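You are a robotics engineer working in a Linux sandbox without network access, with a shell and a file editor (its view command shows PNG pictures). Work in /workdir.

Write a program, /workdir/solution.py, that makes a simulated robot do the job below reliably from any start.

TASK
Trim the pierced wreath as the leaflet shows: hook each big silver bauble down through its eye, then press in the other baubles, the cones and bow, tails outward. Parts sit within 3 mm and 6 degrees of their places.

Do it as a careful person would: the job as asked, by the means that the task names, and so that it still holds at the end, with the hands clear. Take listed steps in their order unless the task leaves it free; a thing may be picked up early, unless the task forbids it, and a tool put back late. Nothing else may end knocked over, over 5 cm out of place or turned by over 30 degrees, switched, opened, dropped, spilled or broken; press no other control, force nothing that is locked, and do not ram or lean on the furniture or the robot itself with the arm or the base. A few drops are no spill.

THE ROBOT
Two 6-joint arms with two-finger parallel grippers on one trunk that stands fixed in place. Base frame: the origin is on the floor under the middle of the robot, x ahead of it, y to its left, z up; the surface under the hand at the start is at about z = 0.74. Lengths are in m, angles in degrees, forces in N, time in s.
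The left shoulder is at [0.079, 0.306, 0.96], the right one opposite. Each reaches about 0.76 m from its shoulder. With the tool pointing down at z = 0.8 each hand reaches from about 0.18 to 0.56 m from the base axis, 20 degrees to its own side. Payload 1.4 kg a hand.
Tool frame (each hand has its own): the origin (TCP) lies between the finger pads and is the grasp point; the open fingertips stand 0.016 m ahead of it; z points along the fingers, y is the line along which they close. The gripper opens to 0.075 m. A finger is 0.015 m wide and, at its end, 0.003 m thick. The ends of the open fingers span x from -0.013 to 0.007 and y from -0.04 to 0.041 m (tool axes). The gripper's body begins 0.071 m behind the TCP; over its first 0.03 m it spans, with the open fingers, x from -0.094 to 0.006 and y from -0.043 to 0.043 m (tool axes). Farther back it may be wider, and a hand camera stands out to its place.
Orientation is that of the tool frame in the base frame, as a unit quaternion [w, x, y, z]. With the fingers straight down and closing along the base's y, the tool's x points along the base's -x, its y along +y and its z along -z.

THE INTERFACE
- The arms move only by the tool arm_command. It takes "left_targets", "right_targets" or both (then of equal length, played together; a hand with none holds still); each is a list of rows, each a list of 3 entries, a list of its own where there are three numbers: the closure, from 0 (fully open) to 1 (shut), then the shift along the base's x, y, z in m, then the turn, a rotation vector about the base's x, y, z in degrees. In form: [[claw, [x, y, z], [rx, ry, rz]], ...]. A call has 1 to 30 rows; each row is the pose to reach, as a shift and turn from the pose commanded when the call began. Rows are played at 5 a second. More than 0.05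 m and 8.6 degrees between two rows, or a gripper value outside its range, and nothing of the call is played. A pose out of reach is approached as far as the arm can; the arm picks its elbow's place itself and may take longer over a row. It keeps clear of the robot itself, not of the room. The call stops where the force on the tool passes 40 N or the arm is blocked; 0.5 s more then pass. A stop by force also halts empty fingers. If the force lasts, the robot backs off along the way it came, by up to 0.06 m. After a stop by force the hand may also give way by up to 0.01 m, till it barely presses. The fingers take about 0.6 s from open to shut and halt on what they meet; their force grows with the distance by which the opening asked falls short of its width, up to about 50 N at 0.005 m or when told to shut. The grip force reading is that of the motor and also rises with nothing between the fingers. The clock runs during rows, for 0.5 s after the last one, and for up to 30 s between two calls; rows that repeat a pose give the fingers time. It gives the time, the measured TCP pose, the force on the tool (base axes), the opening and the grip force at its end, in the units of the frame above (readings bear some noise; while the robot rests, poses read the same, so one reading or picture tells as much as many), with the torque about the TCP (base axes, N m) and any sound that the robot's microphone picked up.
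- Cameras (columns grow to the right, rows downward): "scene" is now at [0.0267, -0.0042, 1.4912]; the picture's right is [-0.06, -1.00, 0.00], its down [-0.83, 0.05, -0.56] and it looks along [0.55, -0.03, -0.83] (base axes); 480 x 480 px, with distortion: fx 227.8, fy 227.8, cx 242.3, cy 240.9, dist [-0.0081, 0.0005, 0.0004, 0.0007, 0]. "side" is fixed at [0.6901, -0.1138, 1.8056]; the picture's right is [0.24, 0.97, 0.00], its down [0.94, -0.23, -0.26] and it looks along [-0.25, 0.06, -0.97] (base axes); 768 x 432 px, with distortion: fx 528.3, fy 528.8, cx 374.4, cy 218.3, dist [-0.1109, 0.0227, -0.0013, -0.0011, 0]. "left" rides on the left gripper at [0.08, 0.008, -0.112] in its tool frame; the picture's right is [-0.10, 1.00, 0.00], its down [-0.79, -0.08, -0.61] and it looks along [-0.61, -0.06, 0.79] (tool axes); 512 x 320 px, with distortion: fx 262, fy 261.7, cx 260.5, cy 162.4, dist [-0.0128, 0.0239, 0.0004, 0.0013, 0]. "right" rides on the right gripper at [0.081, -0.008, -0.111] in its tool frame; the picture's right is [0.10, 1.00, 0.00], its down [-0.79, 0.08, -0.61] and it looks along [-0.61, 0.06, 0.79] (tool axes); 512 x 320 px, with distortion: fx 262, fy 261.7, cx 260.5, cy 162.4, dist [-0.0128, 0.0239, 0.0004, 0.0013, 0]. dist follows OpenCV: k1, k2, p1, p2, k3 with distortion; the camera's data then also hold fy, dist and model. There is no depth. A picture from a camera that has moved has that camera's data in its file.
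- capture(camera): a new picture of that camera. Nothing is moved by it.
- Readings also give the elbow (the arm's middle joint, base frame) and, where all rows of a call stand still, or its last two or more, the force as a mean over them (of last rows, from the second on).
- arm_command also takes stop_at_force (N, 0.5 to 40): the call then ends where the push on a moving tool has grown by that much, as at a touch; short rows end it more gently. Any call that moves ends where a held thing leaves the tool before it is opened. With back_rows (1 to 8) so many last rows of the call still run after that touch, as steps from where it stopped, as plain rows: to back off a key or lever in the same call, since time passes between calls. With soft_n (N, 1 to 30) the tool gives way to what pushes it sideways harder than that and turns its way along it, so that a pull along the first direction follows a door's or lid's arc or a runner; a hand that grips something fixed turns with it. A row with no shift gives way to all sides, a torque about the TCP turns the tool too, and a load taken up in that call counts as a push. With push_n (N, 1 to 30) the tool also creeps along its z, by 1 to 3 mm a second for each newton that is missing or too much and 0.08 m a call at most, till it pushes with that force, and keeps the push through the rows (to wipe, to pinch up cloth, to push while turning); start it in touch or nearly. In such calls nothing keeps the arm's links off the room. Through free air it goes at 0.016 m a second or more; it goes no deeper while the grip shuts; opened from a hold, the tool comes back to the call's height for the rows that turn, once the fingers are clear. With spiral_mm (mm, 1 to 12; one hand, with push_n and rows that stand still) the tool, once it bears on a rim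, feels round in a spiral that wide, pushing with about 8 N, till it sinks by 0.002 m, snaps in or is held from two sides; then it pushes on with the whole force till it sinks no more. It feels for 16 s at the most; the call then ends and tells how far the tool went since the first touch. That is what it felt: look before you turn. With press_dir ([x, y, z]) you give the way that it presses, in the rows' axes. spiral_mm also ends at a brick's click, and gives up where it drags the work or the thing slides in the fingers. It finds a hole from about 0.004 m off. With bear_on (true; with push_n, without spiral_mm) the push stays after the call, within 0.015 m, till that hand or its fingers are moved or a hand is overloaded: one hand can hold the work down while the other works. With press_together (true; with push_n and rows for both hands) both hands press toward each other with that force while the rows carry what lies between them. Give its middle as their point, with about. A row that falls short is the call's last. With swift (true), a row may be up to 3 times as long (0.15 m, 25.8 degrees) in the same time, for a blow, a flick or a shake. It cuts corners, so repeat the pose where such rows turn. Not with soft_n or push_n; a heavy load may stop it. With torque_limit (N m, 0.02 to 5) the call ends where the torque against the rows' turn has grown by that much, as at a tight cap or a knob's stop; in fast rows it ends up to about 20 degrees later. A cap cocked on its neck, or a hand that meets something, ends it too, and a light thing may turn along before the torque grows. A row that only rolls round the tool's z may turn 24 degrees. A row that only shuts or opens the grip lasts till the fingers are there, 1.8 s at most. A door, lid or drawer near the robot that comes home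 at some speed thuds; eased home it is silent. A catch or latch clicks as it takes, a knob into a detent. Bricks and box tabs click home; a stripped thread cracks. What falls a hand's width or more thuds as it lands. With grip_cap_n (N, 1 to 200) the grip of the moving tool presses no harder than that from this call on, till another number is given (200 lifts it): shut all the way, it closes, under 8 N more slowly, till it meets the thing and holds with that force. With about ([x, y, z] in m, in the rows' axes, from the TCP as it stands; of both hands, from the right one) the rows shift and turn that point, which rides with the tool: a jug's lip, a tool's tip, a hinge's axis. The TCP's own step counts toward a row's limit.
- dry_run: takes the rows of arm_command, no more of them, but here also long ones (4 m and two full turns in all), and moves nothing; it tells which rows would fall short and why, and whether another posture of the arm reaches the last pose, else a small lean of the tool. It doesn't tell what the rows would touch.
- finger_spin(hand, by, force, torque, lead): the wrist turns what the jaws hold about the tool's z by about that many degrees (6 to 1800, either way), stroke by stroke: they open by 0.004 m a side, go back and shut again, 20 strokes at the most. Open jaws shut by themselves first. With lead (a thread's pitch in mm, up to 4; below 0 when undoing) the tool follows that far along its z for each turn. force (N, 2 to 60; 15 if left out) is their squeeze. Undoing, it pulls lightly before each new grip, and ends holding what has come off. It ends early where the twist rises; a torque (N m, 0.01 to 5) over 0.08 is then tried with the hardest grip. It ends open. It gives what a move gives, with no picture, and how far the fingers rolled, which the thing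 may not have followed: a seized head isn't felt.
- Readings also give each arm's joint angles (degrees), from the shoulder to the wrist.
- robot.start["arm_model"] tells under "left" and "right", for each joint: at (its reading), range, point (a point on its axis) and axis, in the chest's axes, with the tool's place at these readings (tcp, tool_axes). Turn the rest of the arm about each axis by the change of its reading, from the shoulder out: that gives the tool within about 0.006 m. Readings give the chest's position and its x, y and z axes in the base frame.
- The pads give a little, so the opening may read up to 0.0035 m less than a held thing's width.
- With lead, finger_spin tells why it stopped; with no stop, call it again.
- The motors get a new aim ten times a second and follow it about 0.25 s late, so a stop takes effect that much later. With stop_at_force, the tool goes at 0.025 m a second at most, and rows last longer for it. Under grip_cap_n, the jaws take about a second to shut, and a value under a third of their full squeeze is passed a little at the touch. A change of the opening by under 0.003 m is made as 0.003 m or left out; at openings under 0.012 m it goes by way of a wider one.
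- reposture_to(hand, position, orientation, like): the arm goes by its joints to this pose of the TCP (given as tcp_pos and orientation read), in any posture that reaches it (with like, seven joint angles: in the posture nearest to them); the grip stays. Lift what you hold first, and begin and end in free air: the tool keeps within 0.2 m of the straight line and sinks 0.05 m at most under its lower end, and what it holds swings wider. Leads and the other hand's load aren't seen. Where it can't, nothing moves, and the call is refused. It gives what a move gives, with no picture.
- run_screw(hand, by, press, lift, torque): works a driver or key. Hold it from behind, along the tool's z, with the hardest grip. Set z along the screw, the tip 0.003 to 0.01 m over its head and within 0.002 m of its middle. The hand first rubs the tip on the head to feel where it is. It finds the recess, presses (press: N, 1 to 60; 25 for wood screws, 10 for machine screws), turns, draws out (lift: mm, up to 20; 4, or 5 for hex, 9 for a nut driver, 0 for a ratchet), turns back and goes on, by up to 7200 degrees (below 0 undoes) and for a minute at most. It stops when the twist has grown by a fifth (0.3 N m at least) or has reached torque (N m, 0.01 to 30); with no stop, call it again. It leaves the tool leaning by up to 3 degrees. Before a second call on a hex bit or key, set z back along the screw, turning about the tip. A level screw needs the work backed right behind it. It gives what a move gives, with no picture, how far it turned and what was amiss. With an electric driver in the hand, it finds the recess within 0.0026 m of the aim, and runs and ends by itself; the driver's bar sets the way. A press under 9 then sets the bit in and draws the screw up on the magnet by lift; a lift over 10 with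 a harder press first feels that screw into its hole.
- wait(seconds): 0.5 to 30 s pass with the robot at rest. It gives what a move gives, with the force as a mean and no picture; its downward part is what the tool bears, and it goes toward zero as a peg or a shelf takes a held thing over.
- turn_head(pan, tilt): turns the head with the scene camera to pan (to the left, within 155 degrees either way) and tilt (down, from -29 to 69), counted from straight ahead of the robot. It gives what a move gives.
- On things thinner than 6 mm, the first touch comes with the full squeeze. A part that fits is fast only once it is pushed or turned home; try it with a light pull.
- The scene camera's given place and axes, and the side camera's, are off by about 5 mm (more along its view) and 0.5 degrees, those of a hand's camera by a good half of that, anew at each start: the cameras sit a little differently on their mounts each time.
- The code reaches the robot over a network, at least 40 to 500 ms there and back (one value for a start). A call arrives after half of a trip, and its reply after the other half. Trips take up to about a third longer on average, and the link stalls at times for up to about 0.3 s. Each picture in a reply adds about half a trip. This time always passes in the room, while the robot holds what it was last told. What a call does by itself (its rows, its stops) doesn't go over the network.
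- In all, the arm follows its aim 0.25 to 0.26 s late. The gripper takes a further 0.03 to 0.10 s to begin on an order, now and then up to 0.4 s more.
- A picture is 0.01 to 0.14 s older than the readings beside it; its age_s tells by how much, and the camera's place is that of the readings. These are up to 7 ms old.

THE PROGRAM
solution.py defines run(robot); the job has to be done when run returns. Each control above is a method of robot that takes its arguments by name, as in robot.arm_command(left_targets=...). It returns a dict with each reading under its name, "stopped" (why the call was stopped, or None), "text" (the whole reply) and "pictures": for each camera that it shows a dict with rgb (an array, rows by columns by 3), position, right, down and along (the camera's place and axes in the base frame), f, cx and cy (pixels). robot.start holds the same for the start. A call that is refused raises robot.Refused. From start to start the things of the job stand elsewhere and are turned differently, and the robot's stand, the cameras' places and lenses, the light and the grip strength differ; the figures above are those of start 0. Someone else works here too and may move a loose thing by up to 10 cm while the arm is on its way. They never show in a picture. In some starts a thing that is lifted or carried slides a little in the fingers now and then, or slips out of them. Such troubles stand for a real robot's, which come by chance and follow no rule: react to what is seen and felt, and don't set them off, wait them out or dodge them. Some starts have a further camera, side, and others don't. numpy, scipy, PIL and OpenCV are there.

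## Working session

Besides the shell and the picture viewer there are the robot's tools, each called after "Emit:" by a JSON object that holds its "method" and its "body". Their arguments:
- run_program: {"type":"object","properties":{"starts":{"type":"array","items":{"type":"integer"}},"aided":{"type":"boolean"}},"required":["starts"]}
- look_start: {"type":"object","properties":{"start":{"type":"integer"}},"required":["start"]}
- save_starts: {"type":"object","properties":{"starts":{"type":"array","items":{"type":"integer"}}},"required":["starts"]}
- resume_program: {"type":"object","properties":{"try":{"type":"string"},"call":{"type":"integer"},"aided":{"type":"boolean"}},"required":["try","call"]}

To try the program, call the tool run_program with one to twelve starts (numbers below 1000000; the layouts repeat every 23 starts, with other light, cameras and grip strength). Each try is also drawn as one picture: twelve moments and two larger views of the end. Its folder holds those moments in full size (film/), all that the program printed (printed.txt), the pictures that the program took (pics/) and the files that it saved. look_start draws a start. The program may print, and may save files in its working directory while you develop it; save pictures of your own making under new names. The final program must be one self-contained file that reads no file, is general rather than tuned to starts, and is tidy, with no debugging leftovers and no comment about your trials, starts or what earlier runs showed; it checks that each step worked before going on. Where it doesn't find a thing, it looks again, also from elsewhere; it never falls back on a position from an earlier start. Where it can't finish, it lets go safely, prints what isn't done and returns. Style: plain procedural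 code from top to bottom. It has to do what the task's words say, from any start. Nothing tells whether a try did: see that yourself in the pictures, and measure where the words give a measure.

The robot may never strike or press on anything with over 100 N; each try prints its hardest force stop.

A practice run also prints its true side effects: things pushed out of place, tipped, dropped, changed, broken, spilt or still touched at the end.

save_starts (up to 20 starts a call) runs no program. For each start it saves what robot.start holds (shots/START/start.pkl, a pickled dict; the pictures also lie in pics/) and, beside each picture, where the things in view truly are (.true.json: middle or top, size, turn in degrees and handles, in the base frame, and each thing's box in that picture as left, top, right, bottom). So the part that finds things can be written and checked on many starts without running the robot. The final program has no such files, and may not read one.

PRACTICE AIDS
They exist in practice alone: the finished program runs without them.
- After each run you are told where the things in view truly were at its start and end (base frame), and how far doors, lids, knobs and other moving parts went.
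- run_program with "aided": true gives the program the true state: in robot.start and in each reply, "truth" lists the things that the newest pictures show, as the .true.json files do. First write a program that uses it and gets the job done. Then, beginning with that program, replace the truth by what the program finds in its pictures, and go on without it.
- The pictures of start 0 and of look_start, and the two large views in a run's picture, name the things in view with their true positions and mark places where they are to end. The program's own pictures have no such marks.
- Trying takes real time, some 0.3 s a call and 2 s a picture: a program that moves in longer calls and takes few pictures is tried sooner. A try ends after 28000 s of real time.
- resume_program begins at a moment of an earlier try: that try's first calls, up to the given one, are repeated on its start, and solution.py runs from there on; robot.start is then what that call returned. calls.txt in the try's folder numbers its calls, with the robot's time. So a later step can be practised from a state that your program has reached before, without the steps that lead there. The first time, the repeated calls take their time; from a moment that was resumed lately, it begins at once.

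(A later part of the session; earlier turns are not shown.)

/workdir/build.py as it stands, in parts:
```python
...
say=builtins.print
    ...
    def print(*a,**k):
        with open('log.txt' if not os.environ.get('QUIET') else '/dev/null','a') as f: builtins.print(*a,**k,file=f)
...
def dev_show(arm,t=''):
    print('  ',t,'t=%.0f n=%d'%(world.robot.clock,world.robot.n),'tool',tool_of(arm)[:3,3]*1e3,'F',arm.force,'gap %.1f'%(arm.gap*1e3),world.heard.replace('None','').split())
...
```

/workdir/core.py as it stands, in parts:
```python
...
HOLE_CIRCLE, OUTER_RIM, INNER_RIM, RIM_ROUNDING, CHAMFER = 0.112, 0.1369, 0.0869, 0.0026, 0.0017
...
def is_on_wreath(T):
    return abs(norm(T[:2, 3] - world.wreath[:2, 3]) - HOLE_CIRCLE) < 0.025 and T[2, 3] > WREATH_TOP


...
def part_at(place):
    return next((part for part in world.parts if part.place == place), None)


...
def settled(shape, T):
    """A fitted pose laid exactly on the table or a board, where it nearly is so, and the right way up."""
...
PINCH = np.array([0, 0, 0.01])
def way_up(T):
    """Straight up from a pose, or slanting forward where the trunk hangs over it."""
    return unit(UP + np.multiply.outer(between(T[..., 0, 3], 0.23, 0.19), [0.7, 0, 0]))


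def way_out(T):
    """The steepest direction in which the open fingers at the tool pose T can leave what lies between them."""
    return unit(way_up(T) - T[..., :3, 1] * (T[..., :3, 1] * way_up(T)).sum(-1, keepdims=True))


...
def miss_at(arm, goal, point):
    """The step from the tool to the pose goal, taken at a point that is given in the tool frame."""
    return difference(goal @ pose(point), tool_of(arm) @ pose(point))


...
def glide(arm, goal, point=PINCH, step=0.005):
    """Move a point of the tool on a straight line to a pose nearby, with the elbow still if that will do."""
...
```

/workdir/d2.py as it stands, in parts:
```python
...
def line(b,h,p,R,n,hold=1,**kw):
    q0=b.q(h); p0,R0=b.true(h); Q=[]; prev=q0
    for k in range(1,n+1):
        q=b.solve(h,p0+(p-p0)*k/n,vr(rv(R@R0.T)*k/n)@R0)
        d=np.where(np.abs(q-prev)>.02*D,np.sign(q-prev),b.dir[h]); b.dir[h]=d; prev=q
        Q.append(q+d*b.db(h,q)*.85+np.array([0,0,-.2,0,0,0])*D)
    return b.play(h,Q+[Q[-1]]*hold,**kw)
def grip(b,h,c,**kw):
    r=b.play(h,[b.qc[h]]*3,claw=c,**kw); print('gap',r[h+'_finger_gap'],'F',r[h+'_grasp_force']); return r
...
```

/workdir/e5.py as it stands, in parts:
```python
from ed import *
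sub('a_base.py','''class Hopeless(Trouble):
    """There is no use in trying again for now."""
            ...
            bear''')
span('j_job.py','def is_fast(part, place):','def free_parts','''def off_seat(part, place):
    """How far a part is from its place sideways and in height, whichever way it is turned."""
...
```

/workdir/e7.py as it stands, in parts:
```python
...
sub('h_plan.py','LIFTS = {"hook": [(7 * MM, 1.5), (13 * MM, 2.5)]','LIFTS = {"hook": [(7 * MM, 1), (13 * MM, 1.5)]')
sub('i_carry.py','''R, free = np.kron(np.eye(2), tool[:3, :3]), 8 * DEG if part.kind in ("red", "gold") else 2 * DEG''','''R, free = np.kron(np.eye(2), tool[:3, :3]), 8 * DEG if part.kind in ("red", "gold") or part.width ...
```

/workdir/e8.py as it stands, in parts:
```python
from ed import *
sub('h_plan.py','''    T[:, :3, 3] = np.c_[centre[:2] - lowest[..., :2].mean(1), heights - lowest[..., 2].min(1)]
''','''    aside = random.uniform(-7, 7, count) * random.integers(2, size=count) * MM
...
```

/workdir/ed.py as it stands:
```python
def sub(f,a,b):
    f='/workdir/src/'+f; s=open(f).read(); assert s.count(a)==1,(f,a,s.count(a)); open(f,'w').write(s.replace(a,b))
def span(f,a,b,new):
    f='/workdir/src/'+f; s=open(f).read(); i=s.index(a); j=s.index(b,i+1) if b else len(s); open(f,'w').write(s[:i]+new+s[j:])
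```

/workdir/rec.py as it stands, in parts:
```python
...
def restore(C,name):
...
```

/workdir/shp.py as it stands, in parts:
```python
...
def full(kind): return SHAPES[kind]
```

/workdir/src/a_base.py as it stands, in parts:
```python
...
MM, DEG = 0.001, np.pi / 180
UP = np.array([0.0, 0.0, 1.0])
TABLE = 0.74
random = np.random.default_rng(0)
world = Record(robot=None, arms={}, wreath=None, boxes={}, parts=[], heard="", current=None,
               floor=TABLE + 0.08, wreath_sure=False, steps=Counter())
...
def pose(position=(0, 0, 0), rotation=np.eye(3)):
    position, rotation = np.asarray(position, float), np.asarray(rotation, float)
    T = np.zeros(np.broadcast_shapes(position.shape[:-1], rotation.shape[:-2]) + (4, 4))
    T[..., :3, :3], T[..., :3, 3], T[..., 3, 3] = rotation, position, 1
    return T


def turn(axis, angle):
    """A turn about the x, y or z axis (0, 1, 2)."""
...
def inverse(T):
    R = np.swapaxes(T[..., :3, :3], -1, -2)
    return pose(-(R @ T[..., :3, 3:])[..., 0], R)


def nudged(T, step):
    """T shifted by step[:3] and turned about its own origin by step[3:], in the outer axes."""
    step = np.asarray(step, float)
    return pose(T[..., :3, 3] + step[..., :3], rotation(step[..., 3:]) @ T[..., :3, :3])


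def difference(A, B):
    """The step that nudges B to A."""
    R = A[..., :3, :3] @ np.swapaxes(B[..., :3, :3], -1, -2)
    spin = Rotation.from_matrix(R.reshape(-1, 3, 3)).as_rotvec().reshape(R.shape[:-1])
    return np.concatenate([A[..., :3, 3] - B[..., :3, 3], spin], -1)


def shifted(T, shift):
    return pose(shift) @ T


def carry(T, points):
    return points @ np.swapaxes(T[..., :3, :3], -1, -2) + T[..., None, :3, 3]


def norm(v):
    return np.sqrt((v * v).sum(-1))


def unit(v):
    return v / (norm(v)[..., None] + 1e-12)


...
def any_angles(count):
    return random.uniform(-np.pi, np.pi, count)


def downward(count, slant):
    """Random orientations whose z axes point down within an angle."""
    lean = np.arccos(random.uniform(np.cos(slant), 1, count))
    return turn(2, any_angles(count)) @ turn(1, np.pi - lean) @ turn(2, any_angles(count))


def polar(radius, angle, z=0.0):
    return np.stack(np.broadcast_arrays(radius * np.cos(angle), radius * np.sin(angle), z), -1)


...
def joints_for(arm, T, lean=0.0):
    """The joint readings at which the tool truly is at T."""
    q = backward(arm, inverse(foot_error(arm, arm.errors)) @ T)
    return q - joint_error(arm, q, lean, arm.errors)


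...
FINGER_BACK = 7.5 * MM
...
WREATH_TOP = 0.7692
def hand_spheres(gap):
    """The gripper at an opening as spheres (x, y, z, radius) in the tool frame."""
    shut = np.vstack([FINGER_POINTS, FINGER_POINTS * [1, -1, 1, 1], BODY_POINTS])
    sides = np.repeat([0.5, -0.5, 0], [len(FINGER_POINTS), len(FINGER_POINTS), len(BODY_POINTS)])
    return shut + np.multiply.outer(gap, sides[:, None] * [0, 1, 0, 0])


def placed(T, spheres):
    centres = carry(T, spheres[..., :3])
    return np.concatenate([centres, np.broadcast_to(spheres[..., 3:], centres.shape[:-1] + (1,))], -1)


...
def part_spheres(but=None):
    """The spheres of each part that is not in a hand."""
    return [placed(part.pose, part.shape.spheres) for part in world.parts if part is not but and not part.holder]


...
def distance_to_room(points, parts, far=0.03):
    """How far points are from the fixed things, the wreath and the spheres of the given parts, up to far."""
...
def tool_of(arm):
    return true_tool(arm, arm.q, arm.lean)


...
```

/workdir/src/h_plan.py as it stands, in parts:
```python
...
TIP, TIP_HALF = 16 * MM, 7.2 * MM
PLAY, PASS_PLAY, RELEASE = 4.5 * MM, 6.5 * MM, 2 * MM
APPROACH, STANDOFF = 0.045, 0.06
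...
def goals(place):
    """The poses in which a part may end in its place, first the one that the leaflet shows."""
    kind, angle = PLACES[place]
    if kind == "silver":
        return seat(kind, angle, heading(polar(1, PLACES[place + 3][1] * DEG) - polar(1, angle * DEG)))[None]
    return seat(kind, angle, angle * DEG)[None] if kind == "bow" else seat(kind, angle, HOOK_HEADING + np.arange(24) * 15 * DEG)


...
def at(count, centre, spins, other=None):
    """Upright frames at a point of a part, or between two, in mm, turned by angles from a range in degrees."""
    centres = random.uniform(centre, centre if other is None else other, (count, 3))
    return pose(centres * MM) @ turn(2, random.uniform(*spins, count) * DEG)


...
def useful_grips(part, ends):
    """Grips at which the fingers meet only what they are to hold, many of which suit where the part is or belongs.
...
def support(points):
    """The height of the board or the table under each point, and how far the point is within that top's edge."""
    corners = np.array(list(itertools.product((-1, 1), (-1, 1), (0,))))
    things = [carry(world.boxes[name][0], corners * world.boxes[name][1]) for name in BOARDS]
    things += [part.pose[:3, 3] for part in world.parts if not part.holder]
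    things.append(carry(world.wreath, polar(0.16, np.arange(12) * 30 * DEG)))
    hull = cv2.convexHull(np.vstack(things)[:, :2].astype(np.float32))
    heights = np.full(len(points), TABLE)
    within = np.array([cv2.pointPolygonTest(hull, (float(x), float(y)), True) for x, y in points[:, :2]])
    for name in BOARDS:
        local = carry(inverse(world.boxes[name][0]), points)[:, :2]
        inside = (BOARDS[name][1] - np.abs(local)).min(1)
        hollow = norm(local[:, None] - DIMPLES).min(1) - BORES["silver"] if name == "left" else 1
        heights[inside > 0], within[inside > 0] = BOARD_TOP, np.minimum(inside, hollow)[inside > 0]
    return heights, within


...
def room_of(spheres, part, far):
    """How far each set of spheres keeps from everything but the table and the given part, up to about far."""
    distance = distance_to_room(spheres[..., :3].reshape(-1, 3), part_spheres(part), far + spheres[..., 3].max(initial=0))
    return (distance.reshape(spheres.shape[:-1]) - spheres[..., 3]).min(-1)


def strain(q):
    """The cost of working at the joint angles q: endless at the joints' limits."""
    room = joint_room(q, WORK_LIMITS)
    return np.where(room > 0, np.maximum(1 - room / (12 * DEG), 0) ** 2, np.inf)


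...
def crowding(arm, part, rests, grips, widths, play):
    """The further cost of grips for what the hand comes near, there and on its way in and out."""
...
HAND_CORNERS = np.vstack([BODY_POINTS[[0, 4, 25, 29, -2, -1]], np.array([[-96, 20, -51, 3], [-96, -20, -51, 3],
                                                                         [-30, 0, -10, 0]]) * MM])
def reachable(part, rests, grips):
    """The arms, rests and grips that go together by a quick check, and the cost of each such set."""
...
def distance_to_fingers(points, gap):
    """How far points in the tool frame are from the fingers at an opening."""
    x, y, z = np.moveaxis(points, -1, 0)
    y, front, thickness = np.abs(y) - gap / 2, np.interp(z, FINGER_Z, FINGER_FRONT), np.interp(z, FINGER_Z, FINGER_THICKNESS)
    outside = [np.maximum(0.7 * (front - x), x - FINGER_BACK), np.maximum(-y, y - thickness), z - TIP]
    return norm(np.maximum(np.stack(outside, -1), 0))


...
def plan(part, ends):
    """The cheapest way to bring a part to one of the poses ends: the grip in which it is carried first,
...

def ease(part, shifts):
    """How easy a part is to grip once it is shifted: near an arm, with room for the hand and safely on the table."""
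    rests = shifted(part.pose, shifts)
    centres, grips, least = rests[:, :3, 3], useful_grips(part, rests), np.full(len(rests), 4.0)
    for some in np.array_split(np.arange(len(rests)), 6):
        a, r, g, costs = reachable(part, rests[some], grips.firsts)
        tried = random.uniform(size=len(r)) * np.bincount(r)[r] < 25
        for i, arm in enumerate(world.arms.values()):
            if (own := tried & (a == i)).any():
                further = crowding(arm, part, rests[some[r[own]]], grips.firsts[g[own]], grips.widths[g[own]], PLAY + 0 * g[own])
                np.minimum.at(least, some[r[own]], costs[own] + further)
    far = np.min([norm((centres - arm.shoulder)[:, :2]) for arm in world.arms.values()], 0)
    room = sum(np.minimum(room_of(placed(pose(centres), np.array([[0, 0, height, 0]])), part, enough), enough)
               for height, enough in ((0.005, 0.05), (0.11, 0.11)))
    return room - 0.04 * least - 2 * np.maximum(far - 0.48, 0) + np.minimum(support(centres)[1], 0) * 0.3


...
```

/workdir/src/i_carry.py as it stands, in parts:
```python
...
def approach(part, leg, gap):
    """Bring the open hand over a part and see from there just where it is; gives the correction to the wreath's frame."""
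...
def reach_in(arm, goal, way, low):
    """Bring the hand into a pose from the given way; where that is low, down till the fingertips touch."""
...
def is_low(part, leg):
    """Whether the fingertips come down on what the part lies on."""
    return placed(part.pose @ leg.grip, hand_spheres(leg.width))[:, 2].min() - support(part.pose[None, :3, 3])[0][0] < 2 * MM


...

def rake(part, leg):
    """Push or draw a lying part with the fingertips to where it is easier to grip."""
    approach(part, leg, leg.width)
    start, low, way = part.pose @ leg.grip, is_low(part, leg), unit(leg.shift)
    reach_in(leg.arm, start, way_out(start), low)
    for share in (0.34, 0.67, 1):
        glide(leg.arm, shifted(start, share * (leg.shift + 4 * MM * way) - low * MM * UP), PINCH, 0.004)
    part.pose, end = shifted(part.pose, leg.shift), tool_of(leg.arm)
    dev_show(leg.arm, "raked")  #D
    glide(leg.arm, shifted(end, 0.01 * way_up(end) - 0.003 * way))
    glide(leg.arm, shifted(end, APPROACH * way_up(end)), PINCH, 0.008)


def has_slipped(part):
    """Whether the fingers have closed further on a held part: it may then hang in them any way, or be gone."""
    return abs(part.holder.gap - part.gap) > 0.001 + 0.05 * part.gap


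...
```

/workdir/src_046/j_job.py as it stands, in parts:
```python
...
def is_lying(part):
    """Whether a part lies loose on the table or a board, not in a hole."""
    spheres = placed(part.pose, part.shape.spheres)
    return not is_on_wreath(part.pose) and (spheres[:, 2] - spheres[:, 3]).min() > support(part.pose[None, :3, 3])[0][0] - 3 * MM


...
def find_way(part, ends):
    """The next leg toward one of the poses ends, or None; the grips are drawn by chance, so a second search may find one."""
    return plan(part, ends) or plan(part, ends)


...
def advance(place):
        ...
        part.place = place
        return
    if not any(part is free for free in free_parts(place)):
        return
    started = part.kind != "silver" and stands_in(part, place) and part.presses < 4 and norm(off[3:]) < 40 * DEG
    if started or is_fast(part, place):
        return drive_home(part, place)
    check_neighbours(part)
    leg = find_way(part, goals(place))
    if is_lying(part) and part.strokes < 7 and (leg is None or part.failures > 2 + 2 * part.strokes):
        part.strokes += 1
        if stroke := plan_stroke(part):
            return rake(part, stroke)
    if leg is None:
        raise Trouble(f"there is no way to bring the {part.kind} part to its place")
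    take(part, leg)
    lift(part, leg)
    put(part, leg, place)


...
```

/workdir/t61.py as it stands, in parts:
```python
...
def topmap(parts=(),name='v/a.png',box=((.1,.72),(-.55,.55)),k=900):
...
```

```bash
cd /workdir && python3 - <<'E'
from ed import *
sub('h_plan.py','''    outside = [np.maximum(0.7 * (front - x), x - FINGER_BACK), np.maximum(-y, y - thickness), z - TIP]
    return norm(np.maximum(np.stack(outside, -1), 0))
''','''    outside = np.array([np.maximum(0.7 * (front - x), x - FINGER_BACK), np.maximum(-y, y - thickness), z - TIP])
    return np.sqrt((np.maximum(outside, 0) ** 2).sum(0)) + np.minimum(outside.max(0), 0)
''')
sub('h_plan.py','''    return heights, within
''','''    on_wreath = np.abs(norm(points[:, :2] - world.wreath[:2, 3]) - HOLE_CIRCLE) < 0.023
    heights[on_wreath], within[on_wreath] = WREATH_TOP, 0
    return heights, within
''')
sub('h_plan.py','"""The height of the board or the table under each point, and how far the point is within that top\'s edge."""','"""The height of the wreath, board or table under each point, and how far that is within the space for loose parts."""')
span('h_plan.py','def ease(part, shifts):',None,'''# ---------------------------------------------------------------- planning strokes

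STROKES = np.arange(1, 10) * 0.01


def openness(part, centres):
    """How well spots suit a part that is to be gripped: near an arm, with room for the hand and safely on the table."""
    far = np.min([norm((centres - arm.shoulder)[:, :2]) for arm in world.arms.values()], 0)
    room = sum(distance_to_room(centres + height * UP, part_spheres(part), enough) for height, enough in ((0.005, 0.05), (0.11, 0.11)))
    return room - 2 * np.maximum(far - 0.48, 0) + np.minimum(support(centres)[1], 0) * 0.3


def grip_costs(part, rests):
    """The cost of the best grip found on a part at each of the rests, up to 4."""
    grips, least = useful_grips(part, rests), np.full(len(rests), 4.0)
    for some in np.array_split(np.arange(len(rests)), len(rests) // 25 + 1):
        a, r, g, costs = reachable(part, rests[some], grips.firsts)
        tried = random.uniform(size=len(r)) * np.bincount(r)[r] < 25
        for i, arm in enumerate(world.arms.values()):
            if (own := tried & (a == i)).any():
                further = crowding(arm, part, rests[some[r[own]]], grips.firsts[g[own]], grips.widths[g[own]], PLAY + 0 * g[own])
                np.minimum.at(least, some[r[own]], costs[own] + further)
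    return least


def stands_up(part):
    """Whether a part is a hook that stands on a narrow side of its bead."""
    return part.kind == "hook" and abs(part.pose[2, 1]) < 0.4


def sample_strokes(part, arm, gap, count=20000):
    """Tool poses at which the fingertips stand just short of a lying part, and level directions in which they meet it."""
    own, tips = placed(part.pose, part.shape.spheres), hand_spheres(gap)[hand_spheres(0)[:, 2] > -0.012]
    T, ways = downward(count, 68 * DEG), polar(1, any_angles(count))
    ground, top = (own[:, 2] - own[:, 3]).min(), (own[:, 2] + own[:, 3]).max()
    heights = ground + (top - ground) * random.uniform(0.1, 0.7, count)
    if part.kind == "hook":
        heights[:] = ground + (8 * MM if stands_up(part) else 2.5 * MM * is_on_wreath(part.pose))
    if stands_up(part):
        ways = unit(part.pose[:3, 1] * [1, 1, 0]) * random.choice([-1, 1], (count, 1))
    ends = carry(T, tips[tips[:, 2] == TIP, :3])
    spots = own[random.integers(len(own), size=count) * random.integers(2, size=count), :2]
    spots += random.normal(size=(count, 2)) * (0.5 * part.shape.core + 0.004) - ways[:, :2] * part.shape.core
    T[:, :3, 3] = np.c_[spots - ends[..., :2].mean(1), heights - ends[..., 2].min(1)]
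    k = np.flatnonzero(np.isfinite(strain(joints_for(arm, T))))
    before, after = ((distance_to_fingers(carry(inverse(T[k]), own[:, :3] - run * ways[k, None]), gap) - own[:, 3]).min(1)
                     for run in (0, 5 * MM))
    k = k[(before > 2 * MM) & (after < MM)]
    for run in (0, 0.02):
        hand = placed(shifted(T[k], run * ways[k]), np.vstack([tips, HAND_CORNERS]))
        room = room_of(shifted_spheres(hand, 0.006 * (part.kind == "hook")), part, 0.006)
        k = k[(room > MM) & (hand[:, len(tips):, 2] - hand[:, len(tips):, 3] > TABLE).all(1)]
    return T[k], ways[k]


def shifted_spheres(spheres, rise):
    return spheres + [0, 0, rise, 0]


def pushed(part, T, ways, gap):
    """The poses of a lying part after strokes of each length, which start at the tool poses T, and whether no finger
    has ridden over it by then. A hook swings about its bead; anything else just slides."""
    spheres, rows = placed(pose(np.zeros(3), part.pose[:3, :3]), part.shape.spheres), np.arange(len(T))
    shifts, spins, rests, sound = np.zeros((len(T), 3)), np.zeros(len(T)), [], [np.ones(len(T), bool)]
    gyration, gap = (4.7 * MM if part.kind == "hook" else 1) ** 2, gap or -0.004
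    for step in range(1, 25 * len(STROKES) + 1):
        levers = carry(turn(2, spins), spheres[:, :3])
        local = (levers + (part.pose[:3, 3] + shifts - T[:, :3, 3] - ways * step * STROKES[0] / 25)[:, None]) @ T[:, :3, :3]
        k = (distance_to_fingers(local, gap) - spheres[:, 3]).argmin(1)
        nearest = distance_to_fingers(local[rows, k], gap)
        slope = (distance_to_fingers(local[rows, k, None] + 1e-5 * T[:, :3, :3], gap) - nearest[:, None]) / 1e-5
        depth, normal = np.maximum(spheres[k, 3] - nearest, 0), unit(slope * [1, 1, 0])
        swing, tangent = np.cross(UP, levers[rows, k] - normal * spheres[k, 3:]), np.cross(UP, normal)
        sticking = ways - swing * (dot(swing, ways) / (gyration + dot(swing, swing)))[:, None]
        force = normal + tangent * np.clip(dot(sticking, tangent) / np.maximum(dot(sticking, normal), 1e-3), -0.4, 0.4)[:, None]
        torque = dot(swing, force) / gyration
        size = depth / np.maximum(1 + torque * dot(swing, normal), 0.5)
        shifts, spins = shifts + force * size[:, None], spins + torque * size
        sound[-1] &= (depth == 0) | (np.abs(unit(slope)[:, 2]) < 0.8)
        if step % 25 == 0:
            rests.append(nudged(part.pose, np.c_[shifts, np.outer(spins, UP)]))
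            sound.append(sound[-1].copy())
    return np.array(rests), np.array(sound[:-1])


def outcomes(part, T, ways, gap):
    """The poses that strokes of each length leave a part in, as aimed and a little to either side, and what they gain."""
    sides = np.multiply.outer([0, -1.5 * MM, 1.5 * MM], np.cross(UP, ways))
    rests, sound = pushed(part, shifted(T, sides).reshape(-1, 4, 4), np.tile(ways, (3, 1)), gap)
    if stands_up(part):
        moves = difference(rests, part.pose)
        sound &= (norm(moves[..., :3]) > 0.011) & (norm(moves[..., 3:]) < 25 * DEG) & (STROKES[:, None] < 0.025)
        rests[:] = np.tile(nudged(part.pose, np.c_[0.012 * ways - 2 * MM * UP, np.cross(UP, ways) * 90 * DEG]), (3, 1, 1))
    flat, raised = rests.reshape(-1, 4, 4), pose(0.005 * UP)
    room = room_of(placed(raised @ flat, part.shape.spheres), part, 0.004).reshape(sound.shape)
    kept = np.minimum(room_of(placed(raised @ part.pose[None], part.shape.spheres), part, 0.004), 0.002) - 0.002
    level = (support(flat[:, :3, 3])[0] == support(part.pose[None, :3, 3])[0]).reshape(sound.shape)
    sound &= np.logical_and.accumulate((room > kept) & level)
    gains = (openness(part, flat[:, :3, 3]) - openness(part, part.pose[None, :3, 3])).reshape(sound.shape) + 0.1 * stands_up(part)
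    gains = np.where(sound, gains, -np.inf).reshape(len(STROKES), 3, -1)
    return np.moveaxis(rests.reshape(len(STROKES), 3, -1, 4, 4), 1, 2), (gains.mean(1) + gains.min(1)) / 2


def plan_stroke(part):
    """A stroke of the fingertips that pushes or draws a lying part to where it is easier to grip, or None."""
    gap, options = 0.013 * (part.kind in ("red", "gold")), []
    for arm in world.arms.values():
        T, ways = np.zeros((0, 4, 4)), np.zeros((0, 3))
        for _ in range(12):
            if len(T) < 1200:
                T, ways = map(np.concatenate, zip((T, ways), sample_strokes(part, arm, gap)))
        if not len(T):
            continue
        promise = openness(part, part.pose[:3, 3] + 0.025 * ways)
        k = np.argsort(-promise - random.uniform(size=len(T)) * np.ptp(promise))[:600]
        T, ways = T[k], ways[k]
        rests, gains = outcomes(part, T, ways, gap)
        costs, grips = np.zeros(len(T)), inverse(part.pose) @ T
        for s, length in enumerate([0, *STROKES]):
            k = np.flatnonzero(np.isfinite(costs) & (gains[max(s - 1, 0):].max(0) > -0.01))
            costs[k] = np.maximum(costs[k], crowding(arm, part, shifted(part.pose, length * ways[k]), grips[k], np.full(len(k), gap), 0 * k))
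            gains[s - 1] -= (0.003 * costs + 0.1 * length + 0.01 * (1 + T[:, 2, 2])) if s else 0
        print("  strokes", arm.name, len(T), np.isfinite(gains).any(0).sum(), (gains > 0).any(0).sum(), "best %.3f" % gains.max())  #D
        for k in np.argsort(-gains.max(0))[:25]:
            s = gains[:, k].argmax()
            options.append(Record(arm=arm, grip=grips[k], width=gap, shift=STROKES[s] * ways[k], rests=rests[s, k], gain=gains[s, k]))
    options = sorted([option for option in options if option.gain > -0.02], key=lambda option: -option.gain)[:30]
    if not options:
        return None
    costs = grip_costs(part, np.concatenate([part.pose[None]] + [option.rests for option in options]))
    gains = np.array([option.gain for option in options]) + 0.04 * (costs[0] - costs[1:].reshape(-1, 3).mean(1))
    best = options[gains.argmax()]
    print("  stroke", best.arm.name, "gain %.3f %.3f tilt %.0f" % (best.gain, gains.max(), np.arccos(-(part.pose @ best.grip)[2, 2]) / DEG), best.shift * 1e3, "to", difference(best.rests, part.pose)[:, [0, 1, 5]].ravel() * np.tile([1e3, 1e3, 1 / DEG], 3), "grip cost %.1f" % costs[0], costs[1:].reshape(-1, 3)[gains.argmax()])  #D
    return best
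''')
sub('a_base.py','''def norm(v):
    return np.sqrt((v * v).sum(-1))
''','''def dot(a, b):
    return (a * b).sum(-1)


def norm(v):
    return np.sqrt(dot(v, v))
''')
span('i_carry.py','def rake(part, leg):','def has_slipped','''def rake(part, stroke):
    """Push or draw a lying part with the fingertips to where it is easier to grip."""
    arm, correction = stroke.arm, approach(part, stroke, stroke.width)
    start, low = inverse(correction) @ part.pose @ stroke.grip, is_low(part, stroke)
    reach_in(arm, start, way_out(start), low)
    part.pose, part.strokes = stroke.rests[0], part.strokes + 1
    try:
        for shift in np.linspace(0, stroke.shift, int(norm(stroke.shift) / 0.025) + 2)[1:]:
            glide(arm, shifted(start, shift - low * MM * UP), PINCH, 0.004)
        dev_show(arm, "raked %s" % (miss_at(arm, shifted(start, stroke.shift), PINCH)[:3] * 1e3))  #D
    finally:
        end = tool_of(arm)
        glide(arm, shifted(end, 0.01 * way_up(end) - 0.002 * unit(stroke.shift)))
        glide(arm, shifted(end, APPROACH * way_up(end)), PINCH, 0.008)


''')
span('j_job.py','    leg = find_way(part, goals(place))\n    if is_lying','    if leg is None:','''    stroke = is_lying(part) and stands_up(part) and plan_stroke(part)
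    leg = None if stroke else find_way(part, goals(place))
    if is_lying(part) and not stroke and (leg is None or part.failures > 2 + 2 * part.strokes):
        stroke = plan_stroke(part)
    if stroke:
        return rake(part, stroke)
''')
sub('j_job.py','''    """Whether a part lies loose on the table or a board, not in a hole."""''','''    """Whether a part lies loose, not in a hole."""''')
sub('j_job.py','return not is_on_wreath(part.pose) and (spheres[:, 2]','return (spheres[:, 2]')
E
python3 build.py && python3 lint.py core
cat > t72.py <<'E'
from t61 import *
import glob,re
CASES='23/ck_524 23/ck_582 23/ck_679 24/ck_865 26/ck_383 26/ck_491 26/ck_938 27/ck_444 27/ck_652 30/ck_360 31/ck_825 31/ck_987 31/ck_1290 34/ck_926'.split()
ims=[]
for i in map(int,sys.argv[1].split(',')) if len(sys.argv)>1 else range(len(CASES)):
    rec.restore(C,f'runs/046_start{CASES[i]}.pkl'); p=world.current; c=p.pose[:3,3].copy(); place=next(k for k in (3,4,5) if not part_at(k))
    if p.pose[2,3]<.742: p.pose[2,3]=.744
    say('==',i,CASES[i],np.round(c*1e3),'r %.0f'%(norm(c[:2]-world.wreath[:2,3])*1e3),'up',stands_up(p),'lying',is_lying(p))
    for k in range(5):
        L=[]; C.print=lambda *a:L.append(' '.join(map(str,a)))
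        t0=time.time(); s=plan_stroke(p); say('  %.0fs'%(time.time()-t0),re.sub(r' +',' ',re.sub(r'(\d)\.\d\d\b(?!\d)',r'\1',''.join(L))))
        if not s: break
        box=((c[0]-.1,c[0]+.1),(c[1]-.1,c[1]+.1)); im=topmap([p],None,box,1200)[:238,:238]; px=lambda q:(int((box[1][1]-q[1])*1200),int((box[0][1]-q[0])*1200))
        T=p.pose@s.grip
        for q in placed(T,hand_spheres(s.width)[hand_spheres(0)[:,2]>.003]): cv2.circle(im,px(q),1,(0,0,0),-1)
        m=carry(T,TIP*UP[None])[0]; cv2.line(im,px(m),px(m+s.shift),(0,0,0),1)
        for R in s.rests:
            for q in placed(R,p.shape.spheres): cv2.circle(im,px(q),max(1,int(q[3]*1200)),(200,0,200),1)
        cv2.putText(im,f'{i}.{k}',(3,18),0,.6,(0,0,0),2); ims.append(cv2.copyMakeBorder(im,1,1,1,1,0))
        p.pose=settled(p.shape,s.rests[0])
        if not stands_up(p) and plan(p,goals(place)): say('  OK',L[-1][:150]); break
ims+=[ims[0]*0]*(-len(ims)%6); cv2.imwrite('v/a.png',np.vstack([np.hstack(ims[i:i+6]) for i in range(0,len(ims),6)]))
E
time python3 t72.py 0,2,3,6
```

```text
unused ['run', 'say']
== 0 23/ck_524 [571. -19. 744.] r 56 up False lying True
  2s  strokes left 74 14 0 best -0.002 strokes right 54 11 2 best 0.019 stroke right gain 0.019 0.109 tilt 15 [-14 -37.1 0. ] to [ -7 -8 73.8 -8 -6 73 -5 -10.3 73] grip cost 4.0 [1 1 1]
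  OK   plan cost 5.72 edges 99905 legs [('R', 19, 34, 2.1), ('L', 8, 'pass', 2.6), ('put', 0, 15, 1.0)]
== 2 23/ck_679 [361. 143. 747.] r 216 up True lying True
  3s  strokes left 600 70 70 best 0.103 strokes right 600 47 47 best 0.103 stroke left gain 0.103 0.103 tilt 10 [-18 8 -0. ] to [-10 5 -0. -10 5 -0. -10 5 -0. ] grip cost 1.0 [1 1 1]
  OK   plan cost 4.13 edges 38965 legs [('R', 19, 23, 1.5), ('L', 8, 'pass', 1.6), ('put', 0, 7, 1.0)]
== 3 24/ck_865 [720. 345. 744.] r 341 up False lying True
  1s  strokes left 9 1 0 best -0.008 stroke left gain -0.008 -0.008 tilt 40 [ 9 -4 0. ] to [ 1. -0 -9 1 -0 -7 0. 0. 0. ] grip cost 4.0 [4. 4. 4.]
  2s  strokes left 11 3 0 best -0.005 stroke left gain -0.005 -0.005 tilt 50 [8 5.2 0. ] to [0. 0. 0. 0. 0. 0. 0. 0. 0.] grip cost 4.0 [4. 4. 4.]
  1s  strokes left 12 1 0 best -0.021
== 6 26/ck_938 [492.  -3. 746.] r 34 up True lying True
  3s  strokes left 600 3 3 best 0.101 strokes right 600 11 11 best 0.102 stroke right gain 0.100 0.069 tilt 16 [15 12 0. ] to [9 7 0. 9 7 0. 9 7 0. ] grip cost 1.1 [1 1.9 1]
  OK   plan cost 7.74 edges 45671 legs [('R', 19, 19, 2.4), ('L', 8, 'pass', 2.0), ('put', 0, 49, 3.4)]
real	0m18.027s
user	0m17.684s
sys	0m0.544s
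```

```bash
cd /workdir && python3 - <<'E'
from ed import *
span('h_plan.py','def sample_strokes','def pushed','''def sample_strokes(part, arm, gap):
    """Tool poses at which the fingertips stand just short of a lying part, and level directions in which they meet it."""
    own, tips = placed(part.pose, part.shape.spheres), hand_spheres(gap)[hand_spheres(0)[:, 2] > -0.012]
    ground, top = (own[:, 2] - own[:, 3]).min(), (own[:, 2] + own[:, 3]).max()
    heights = np.array([0.1, 0.7]) * (top - ground)
    if part.kind == "hook":
        heights[:] = 8 * MM if stands_up(part) else 2.5 * MM * is_on_wreath(part.pose)
    T, count = downward(50000, 68 * DEG), 50000
    for narrowly in (False, True):
        T, ways = pose(np.zeros(3), T[random.integers(len(T), size=count), :3, :3]), polar(1, any_angles(count))
        if stands_up(part):
            ways = unit(part.pose[:3, 1] * [1, 1, 0]) * random.choice([-1, 1], (count, 1))
        ends = carry(T, tips[tips[:, 2] == TIP, :3])
        spots = own[random.integers(len(own), size=count) * random.integers(2, size=count), :2] - ways[:, :2] * part.shape.core
        spots += random.normal(size=(count, 2)) * (0.5 * part.shape.core + 0.004) - ends[..., :2].mean(1)
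        T[:, :3, 3] = np.c_[spots, ground + random.uniform(*heights, count) - ends[..., 2].min(1)]
        k = np.flatnonzero(np.isfinite(strain(joints_for(arm, T))))
        corners = placed(T[k], HAND_CORNERS)
        k = k[np.minimum(room_of(corners, part, 0.006), (corners[..., 2] - corners[..., 3]).min(1) - TABLE) > 3 * MM]
        if narrowly:
            before, after = (distance_to_fingers(carry(inverse(T[k]), own[:, :3] - run * ways[k, None]), gap) - own[:, 3]
                             for run in (0, 5 * MM))
            k = k[(before.min(1) > 2 * MM) & (after.min(1) < MM)]
            raised = 6 * MM * UP * (part.kind == "hook")
            k = k[np.min([room_of(placed(shifted(T[k], run * ways[k] + raised), tips), part, 0.006) for run in (0, 0.015)], 0) > MM]
        T, ways = T[k], ways[k]
        if not len(k):
            break
    return T, ways


''')
span('h_plan.py','        T, ways = np.zeros((0, 4, 4)), np.zeros((0, 3))','        if not len(T):','''        T, ways = sample_strokes(part, arm, gap)
''')
sub('h_plan.py','np.abs(unit(slope)[:, 2]) < 0.8','np.abs(unit(slope)[:, 2]) < 0.9')
sub('h_plan.py','[:600]\n','[:1000]\n')
E
python3 build.py && time python3 t72.py
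```

```text
== 0 23/ck_524 [571. -19. 744.] r 56 up False lying True
  3s  strokes left 652 90 4 best 0.115 strokes right 590 107 16 best 0.174 stroke right gain 0.174 0.281 tilt 36 [-87 -22 0. ] to [-70 -1 76 -70 -1 76 -73 -3 68] grip cost 4.0 [1 1 1]
  OK   plan cost 6.35 edges 122797 legs [('R', 19, 13, 1.2), ('put', 0, 13, 1.2), ('R', 19, 19, 1.3), ('L', 8, 'pass', 1.6), ('put', 0, 13, 1.0)]
== 1 23/ck_582 [569. -30. 744.] r 58 up False lying True
  6s  strokes left 1000 603 82 best 0.156 strokes right 1000 563 51 best 0.110 stroke left gain 0.156 0.262 tilt 23 [-69 38 0. ] to [-65 25 -19 -64 26 -20 -62.5 22 -21] grip cost 4.0 [1 1 1]
  OK   plan cost 5.82 edges 116858 legs [('L', 19, 14, 1.2), ('put', 0, 14, 1.2), ('R', 19, 10, 1.1), ('L', 8, 'pass', 1.3), ('put', 0, 6, 1.0)]
== 2 23/ck_679 [361. 143. 747.] r 216 up True lying True
  4s  strokes left 1000 108 108 best 0.103 strokes right 1000 64 64 best 0.103 stroke left gain 0.103 0.106 tilt 7 [-18 8 -0. ] to [-10 5 -0. -10 5 -0. -10 5 -0. ] grip cost 1.1 [1. 1 1. ]
  OK   plan cost 4.12 edges 36910 legs [('R', 19, 22, 1.5), ('L', 8, 'pass', 1.6), ('put', 0, 10, 1.0)]
== 3 24/ck_865 [720. 345. 744.] r 341 up False lying True
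  1s  strokes left 254 36 0 best -0.005 stroke left gain -0.005 -0.005 tilt 48 [10. -0. 0.] to [ 0. 0. 0. 0 -0 -0 0. 0. 0. ] grip cost 4.0 [4. 4. 4.]
  1s  strokes left 253 37 0 best -0.005 stroke left gain -0.005 -0.005 tilt 50 [ 9 -0 0. ] to [ 0. 0. 0. 0 -0 -0. 0. 0. 0. ] grip cost 4.0 [4. 4. 4.]
  1s  strokes left 315 65 0 best -0.004 stroke left gain -0.004 -0.004 tilt 48 [ 9 -0 0. ] to [ 0. 0. 0. 0. -0. 0 0. 0. 0. ] grip cost 4.0 [4. 4. 4.]
  1s  strokes left 291 47 0 best -0.008 stroke left gain -0.008 -0.008 tilt 58 [9 3 0. ] to [ 0. 0. 0. 0.1 -0 0 0. 0. 0. ] grip cost 4.0 [4. 4. 4.]
  1s  strokes left 270 45 0 best -0.005 stroke left gain -0.005 -0.005 tilt 47 [ 6.2 -7 0. ] to [0. 0. 0. 0. 0. 0. 0. 0. 0.] grip cost 4.0 [4. 4. 4.]
== 4 26/ck_383 [669. 213. 734.] r 250 up False lying True
  3s  strokes left 1000 677 217 best 0.048 stroke left gain 0.044 0.128 tilt 38 [-45 21 0. ] to [-37 16 12 -36 16 11 -37 16 12] grip cost 4.0 [1 1 1]
  OK   plan cost 9.92 edges 71542 legs [('L', 19, 30, 1.8), ('put', 0, 30, 1.8), ('R', 19, 5, 1.1), ('L', 8, 'pass', 2.3), ('put', 0, 52, 3.0)]
== 5 26/ck_491 [570. 147. 770.] r 148 up False lying True
  3s  strokes left 746 367 8 best 0.119 strokes right 83 0 0 best -inf stroke left gain 0.119 0.237 tilt 31 [-71 35 0. ] to [-40 39 76 -40 40. 75 -43 39 74] grip cost 4.0 [1 1 1]
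  OK   plan cost 9.40 edges 75663 legs [('L', 19, 25, 1.1), ('put', 0, 28, 1.7), ('R', 19, 3, 1.0), ('L', 8, 'pass', 2.4), ('put', 0, 51, 3.2)]
== 6 26/ck_938 [492.  -3. 746.] r 34 up True lying True
  4s  strokes left 1000 7 7 best 0.102 strokes right 1000 28 28 best 0.102 stroke right gain 0.102 0.066 tilt 22 [15 12 0. ] to [9 7 0. 9 7 0. 9 7 0. ] grip cost 1.1 [1 2 1]
  OK   plan cost 7.72 edges 51293 legs [('R', 19, 19, 2.5), ('L', 8, 'pass', 2.2), ('put', 0, 48, 3.0)]
== 7 27/ck_444 [256. 152. 746.] r 195 up True lying True
  3s  strokes left 1000 88 88 best 0.098 strokes right 1000 40 40 best 0.098 stroke left gain 0.098 -0.003 tilt 6 [-19 6 -0. ] to [-11.4 3 -0. -11.4 3 -0. -11.4 3 -0. ] grip cost 1.5 [4. 4. 4.]
  7s  strokes left 1000 691 70 best 0.011 strokes right 1000 653 95 best 0.010 stroke left gain 0.011 0.130 tilt 13 [ 5 59 0. ] to [ 15 28 -63 16 33 -53 14 23 -98] grip cost 4.0 [1 1 1]
  OK   plan cost 4.02 edges 46251 legs [('R', 19, 21, 1.4), ('L', 8, 'pass', 1.6), ('put', 0, 15, 1.1)]
== 8 27/ck_652 [262. 131. 746.] r 179 up True lying True
  3s  strokes left 1000 4 4 best 0.092 strokes right 1000 4 4 best 0.090 stroke left gain 0.092 0.092 tilt 15 [-16 -11.9 0. ] to [-9 -7 0. -9 -7 0. -9 -7 0. ] grip cost 4.0 [4. 4. 4.]
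  5s  strokes left 1000 683 11 best 0.007 strokes right 1000 659 7 best 0.004 stroke left gain 0.003 0.117 tilt 22 [17 57 0. ] to [ 2 33 83 -1 16 18 13 49 4] grip cost 4.0 [1 1 1]
  OK   plan cost 7.16 edges 123116 legs [('R', 19, 14, 1.2), ('put', 0, 14, 1.2), ('R', 19, 5, 1.0), ('L', 8, 'pass', 1.6), ('put', 0, 27, 2.1)]
== 9 30/ck_360 [597. 168. 748.] r 265 up True lying True
  4s  strokes left 1000 46 46 best 0.096 strokes right 1000 0 0 best -inf stroke left gain 0.096 0.107 tilt 24 [ 3 19 -0. ] to [ 1 11 0. 1 11 0. 1 11 0. ] grip cost 1.7 [1 1 1]
  OK   plan cost 6.30 edges 139008 legs [('L', 19, 21, 1.4), ('put', 0, 21, 1.4), ('R', 19, 1, 1.0), ('L', 8, 'pass', 1.5), ('put', 0, 8, 1.0)]
== 10 31/ck_825 [465.  47. 748.] r 53 up False lying True
  2s  strokes left 249 1 0 best -0.011 strokes right 226 0 0 best -inf stroke left gain -0.011 -0.011 tilt 11 [-6 7 0. ] to [-5 4 12.3 -5 4 12.6 -3 5 -5] grip cost 4.0 [4. 4. 4.]
  1s  strokes left 52 0 0 best -inf strokes right 21 0 0 best -inf
== 11 31/ck_987 [496. -15. 744.] r 53 up False lying True
  3s  strokes left 810 188 22 best 0.063 strokes right 451 85 18 best 0.051 stroke left gain 0.058 0.159 tilt 21 [-26 64 0. ] to [ -7 45 95 -5 42 101 -7 44 94] grip cost 4.0 [1 1 1]
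  OK   plan cost 6.30 edges 116886 legs [('L', 19, 15, 1.5), ('put', 0, 15, 1.2), ('R', 19, 3, 1.0), ('L', 8, 'pass', 1.5), ('put', 0, 16, 1.1)]
== 12 31/ck_1290 [476.  34. 744.] r 56 up False lying True
  2s  strokes left 295 53 0 best -0.001 strokes right 401 69 1 best 0.000 stroke right gain 0.000 0.000 tilt 18 [-8 5 0. ] to [-3 0 20 -2 0 16 -4 1 16] grip cost 4.0 [4. 4. 4.]
  3s  strokes left 315 111 0 best -0.001 strokes right 456 157 0 best -0.001 stroke left gain -0.001 -0.001 tilt 9 [-7 -6 0. ] to [ -0 0 -6 -1 0 -10 0. 0. 0. ] grip cost 4.0 [4. 4. 4.]
  2s  strokes left 180 53 0 best -0.001 strokes right 271 70 0 best -0.001 stroke left gain -0.001 -0.001 tilt 9 [-9 0 0. ] to [-0 0 -6.6 -0 0 -5 -0 0 -6] grip cost 4.0 [4. 4. 4.]
  2s  strokes left 94 16 0 best -0.001 strokes right 163 33 0 best -0.001 stroke right gain -0.001 -0.001 tilt 13 [-6.2 7 0. ] to [-0 2 -2 -0 2 -3 -0 1 -5] grip cost 4.0 [4. 4. 4.]
  2s  strokes left 56 15 0 best -0.001 strokes right 110 28 0 best -0.001 stroke right gain -0.001 -0.001 tilt 9 [-0 10. 0. ] to [-0 0 -0 0. 0. 0. -0 2 -1] grip cost 4.0 [4. 4. 4.]
== 13 34/ck_926 [459.  -0. 746.] r 55 up True lying True
  2s  strokes left 426 0 0 best -inf strokes right 533 0 0 best -inf
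real	1m39.929s
user	1m37.463s
sys	0m2.619s
```

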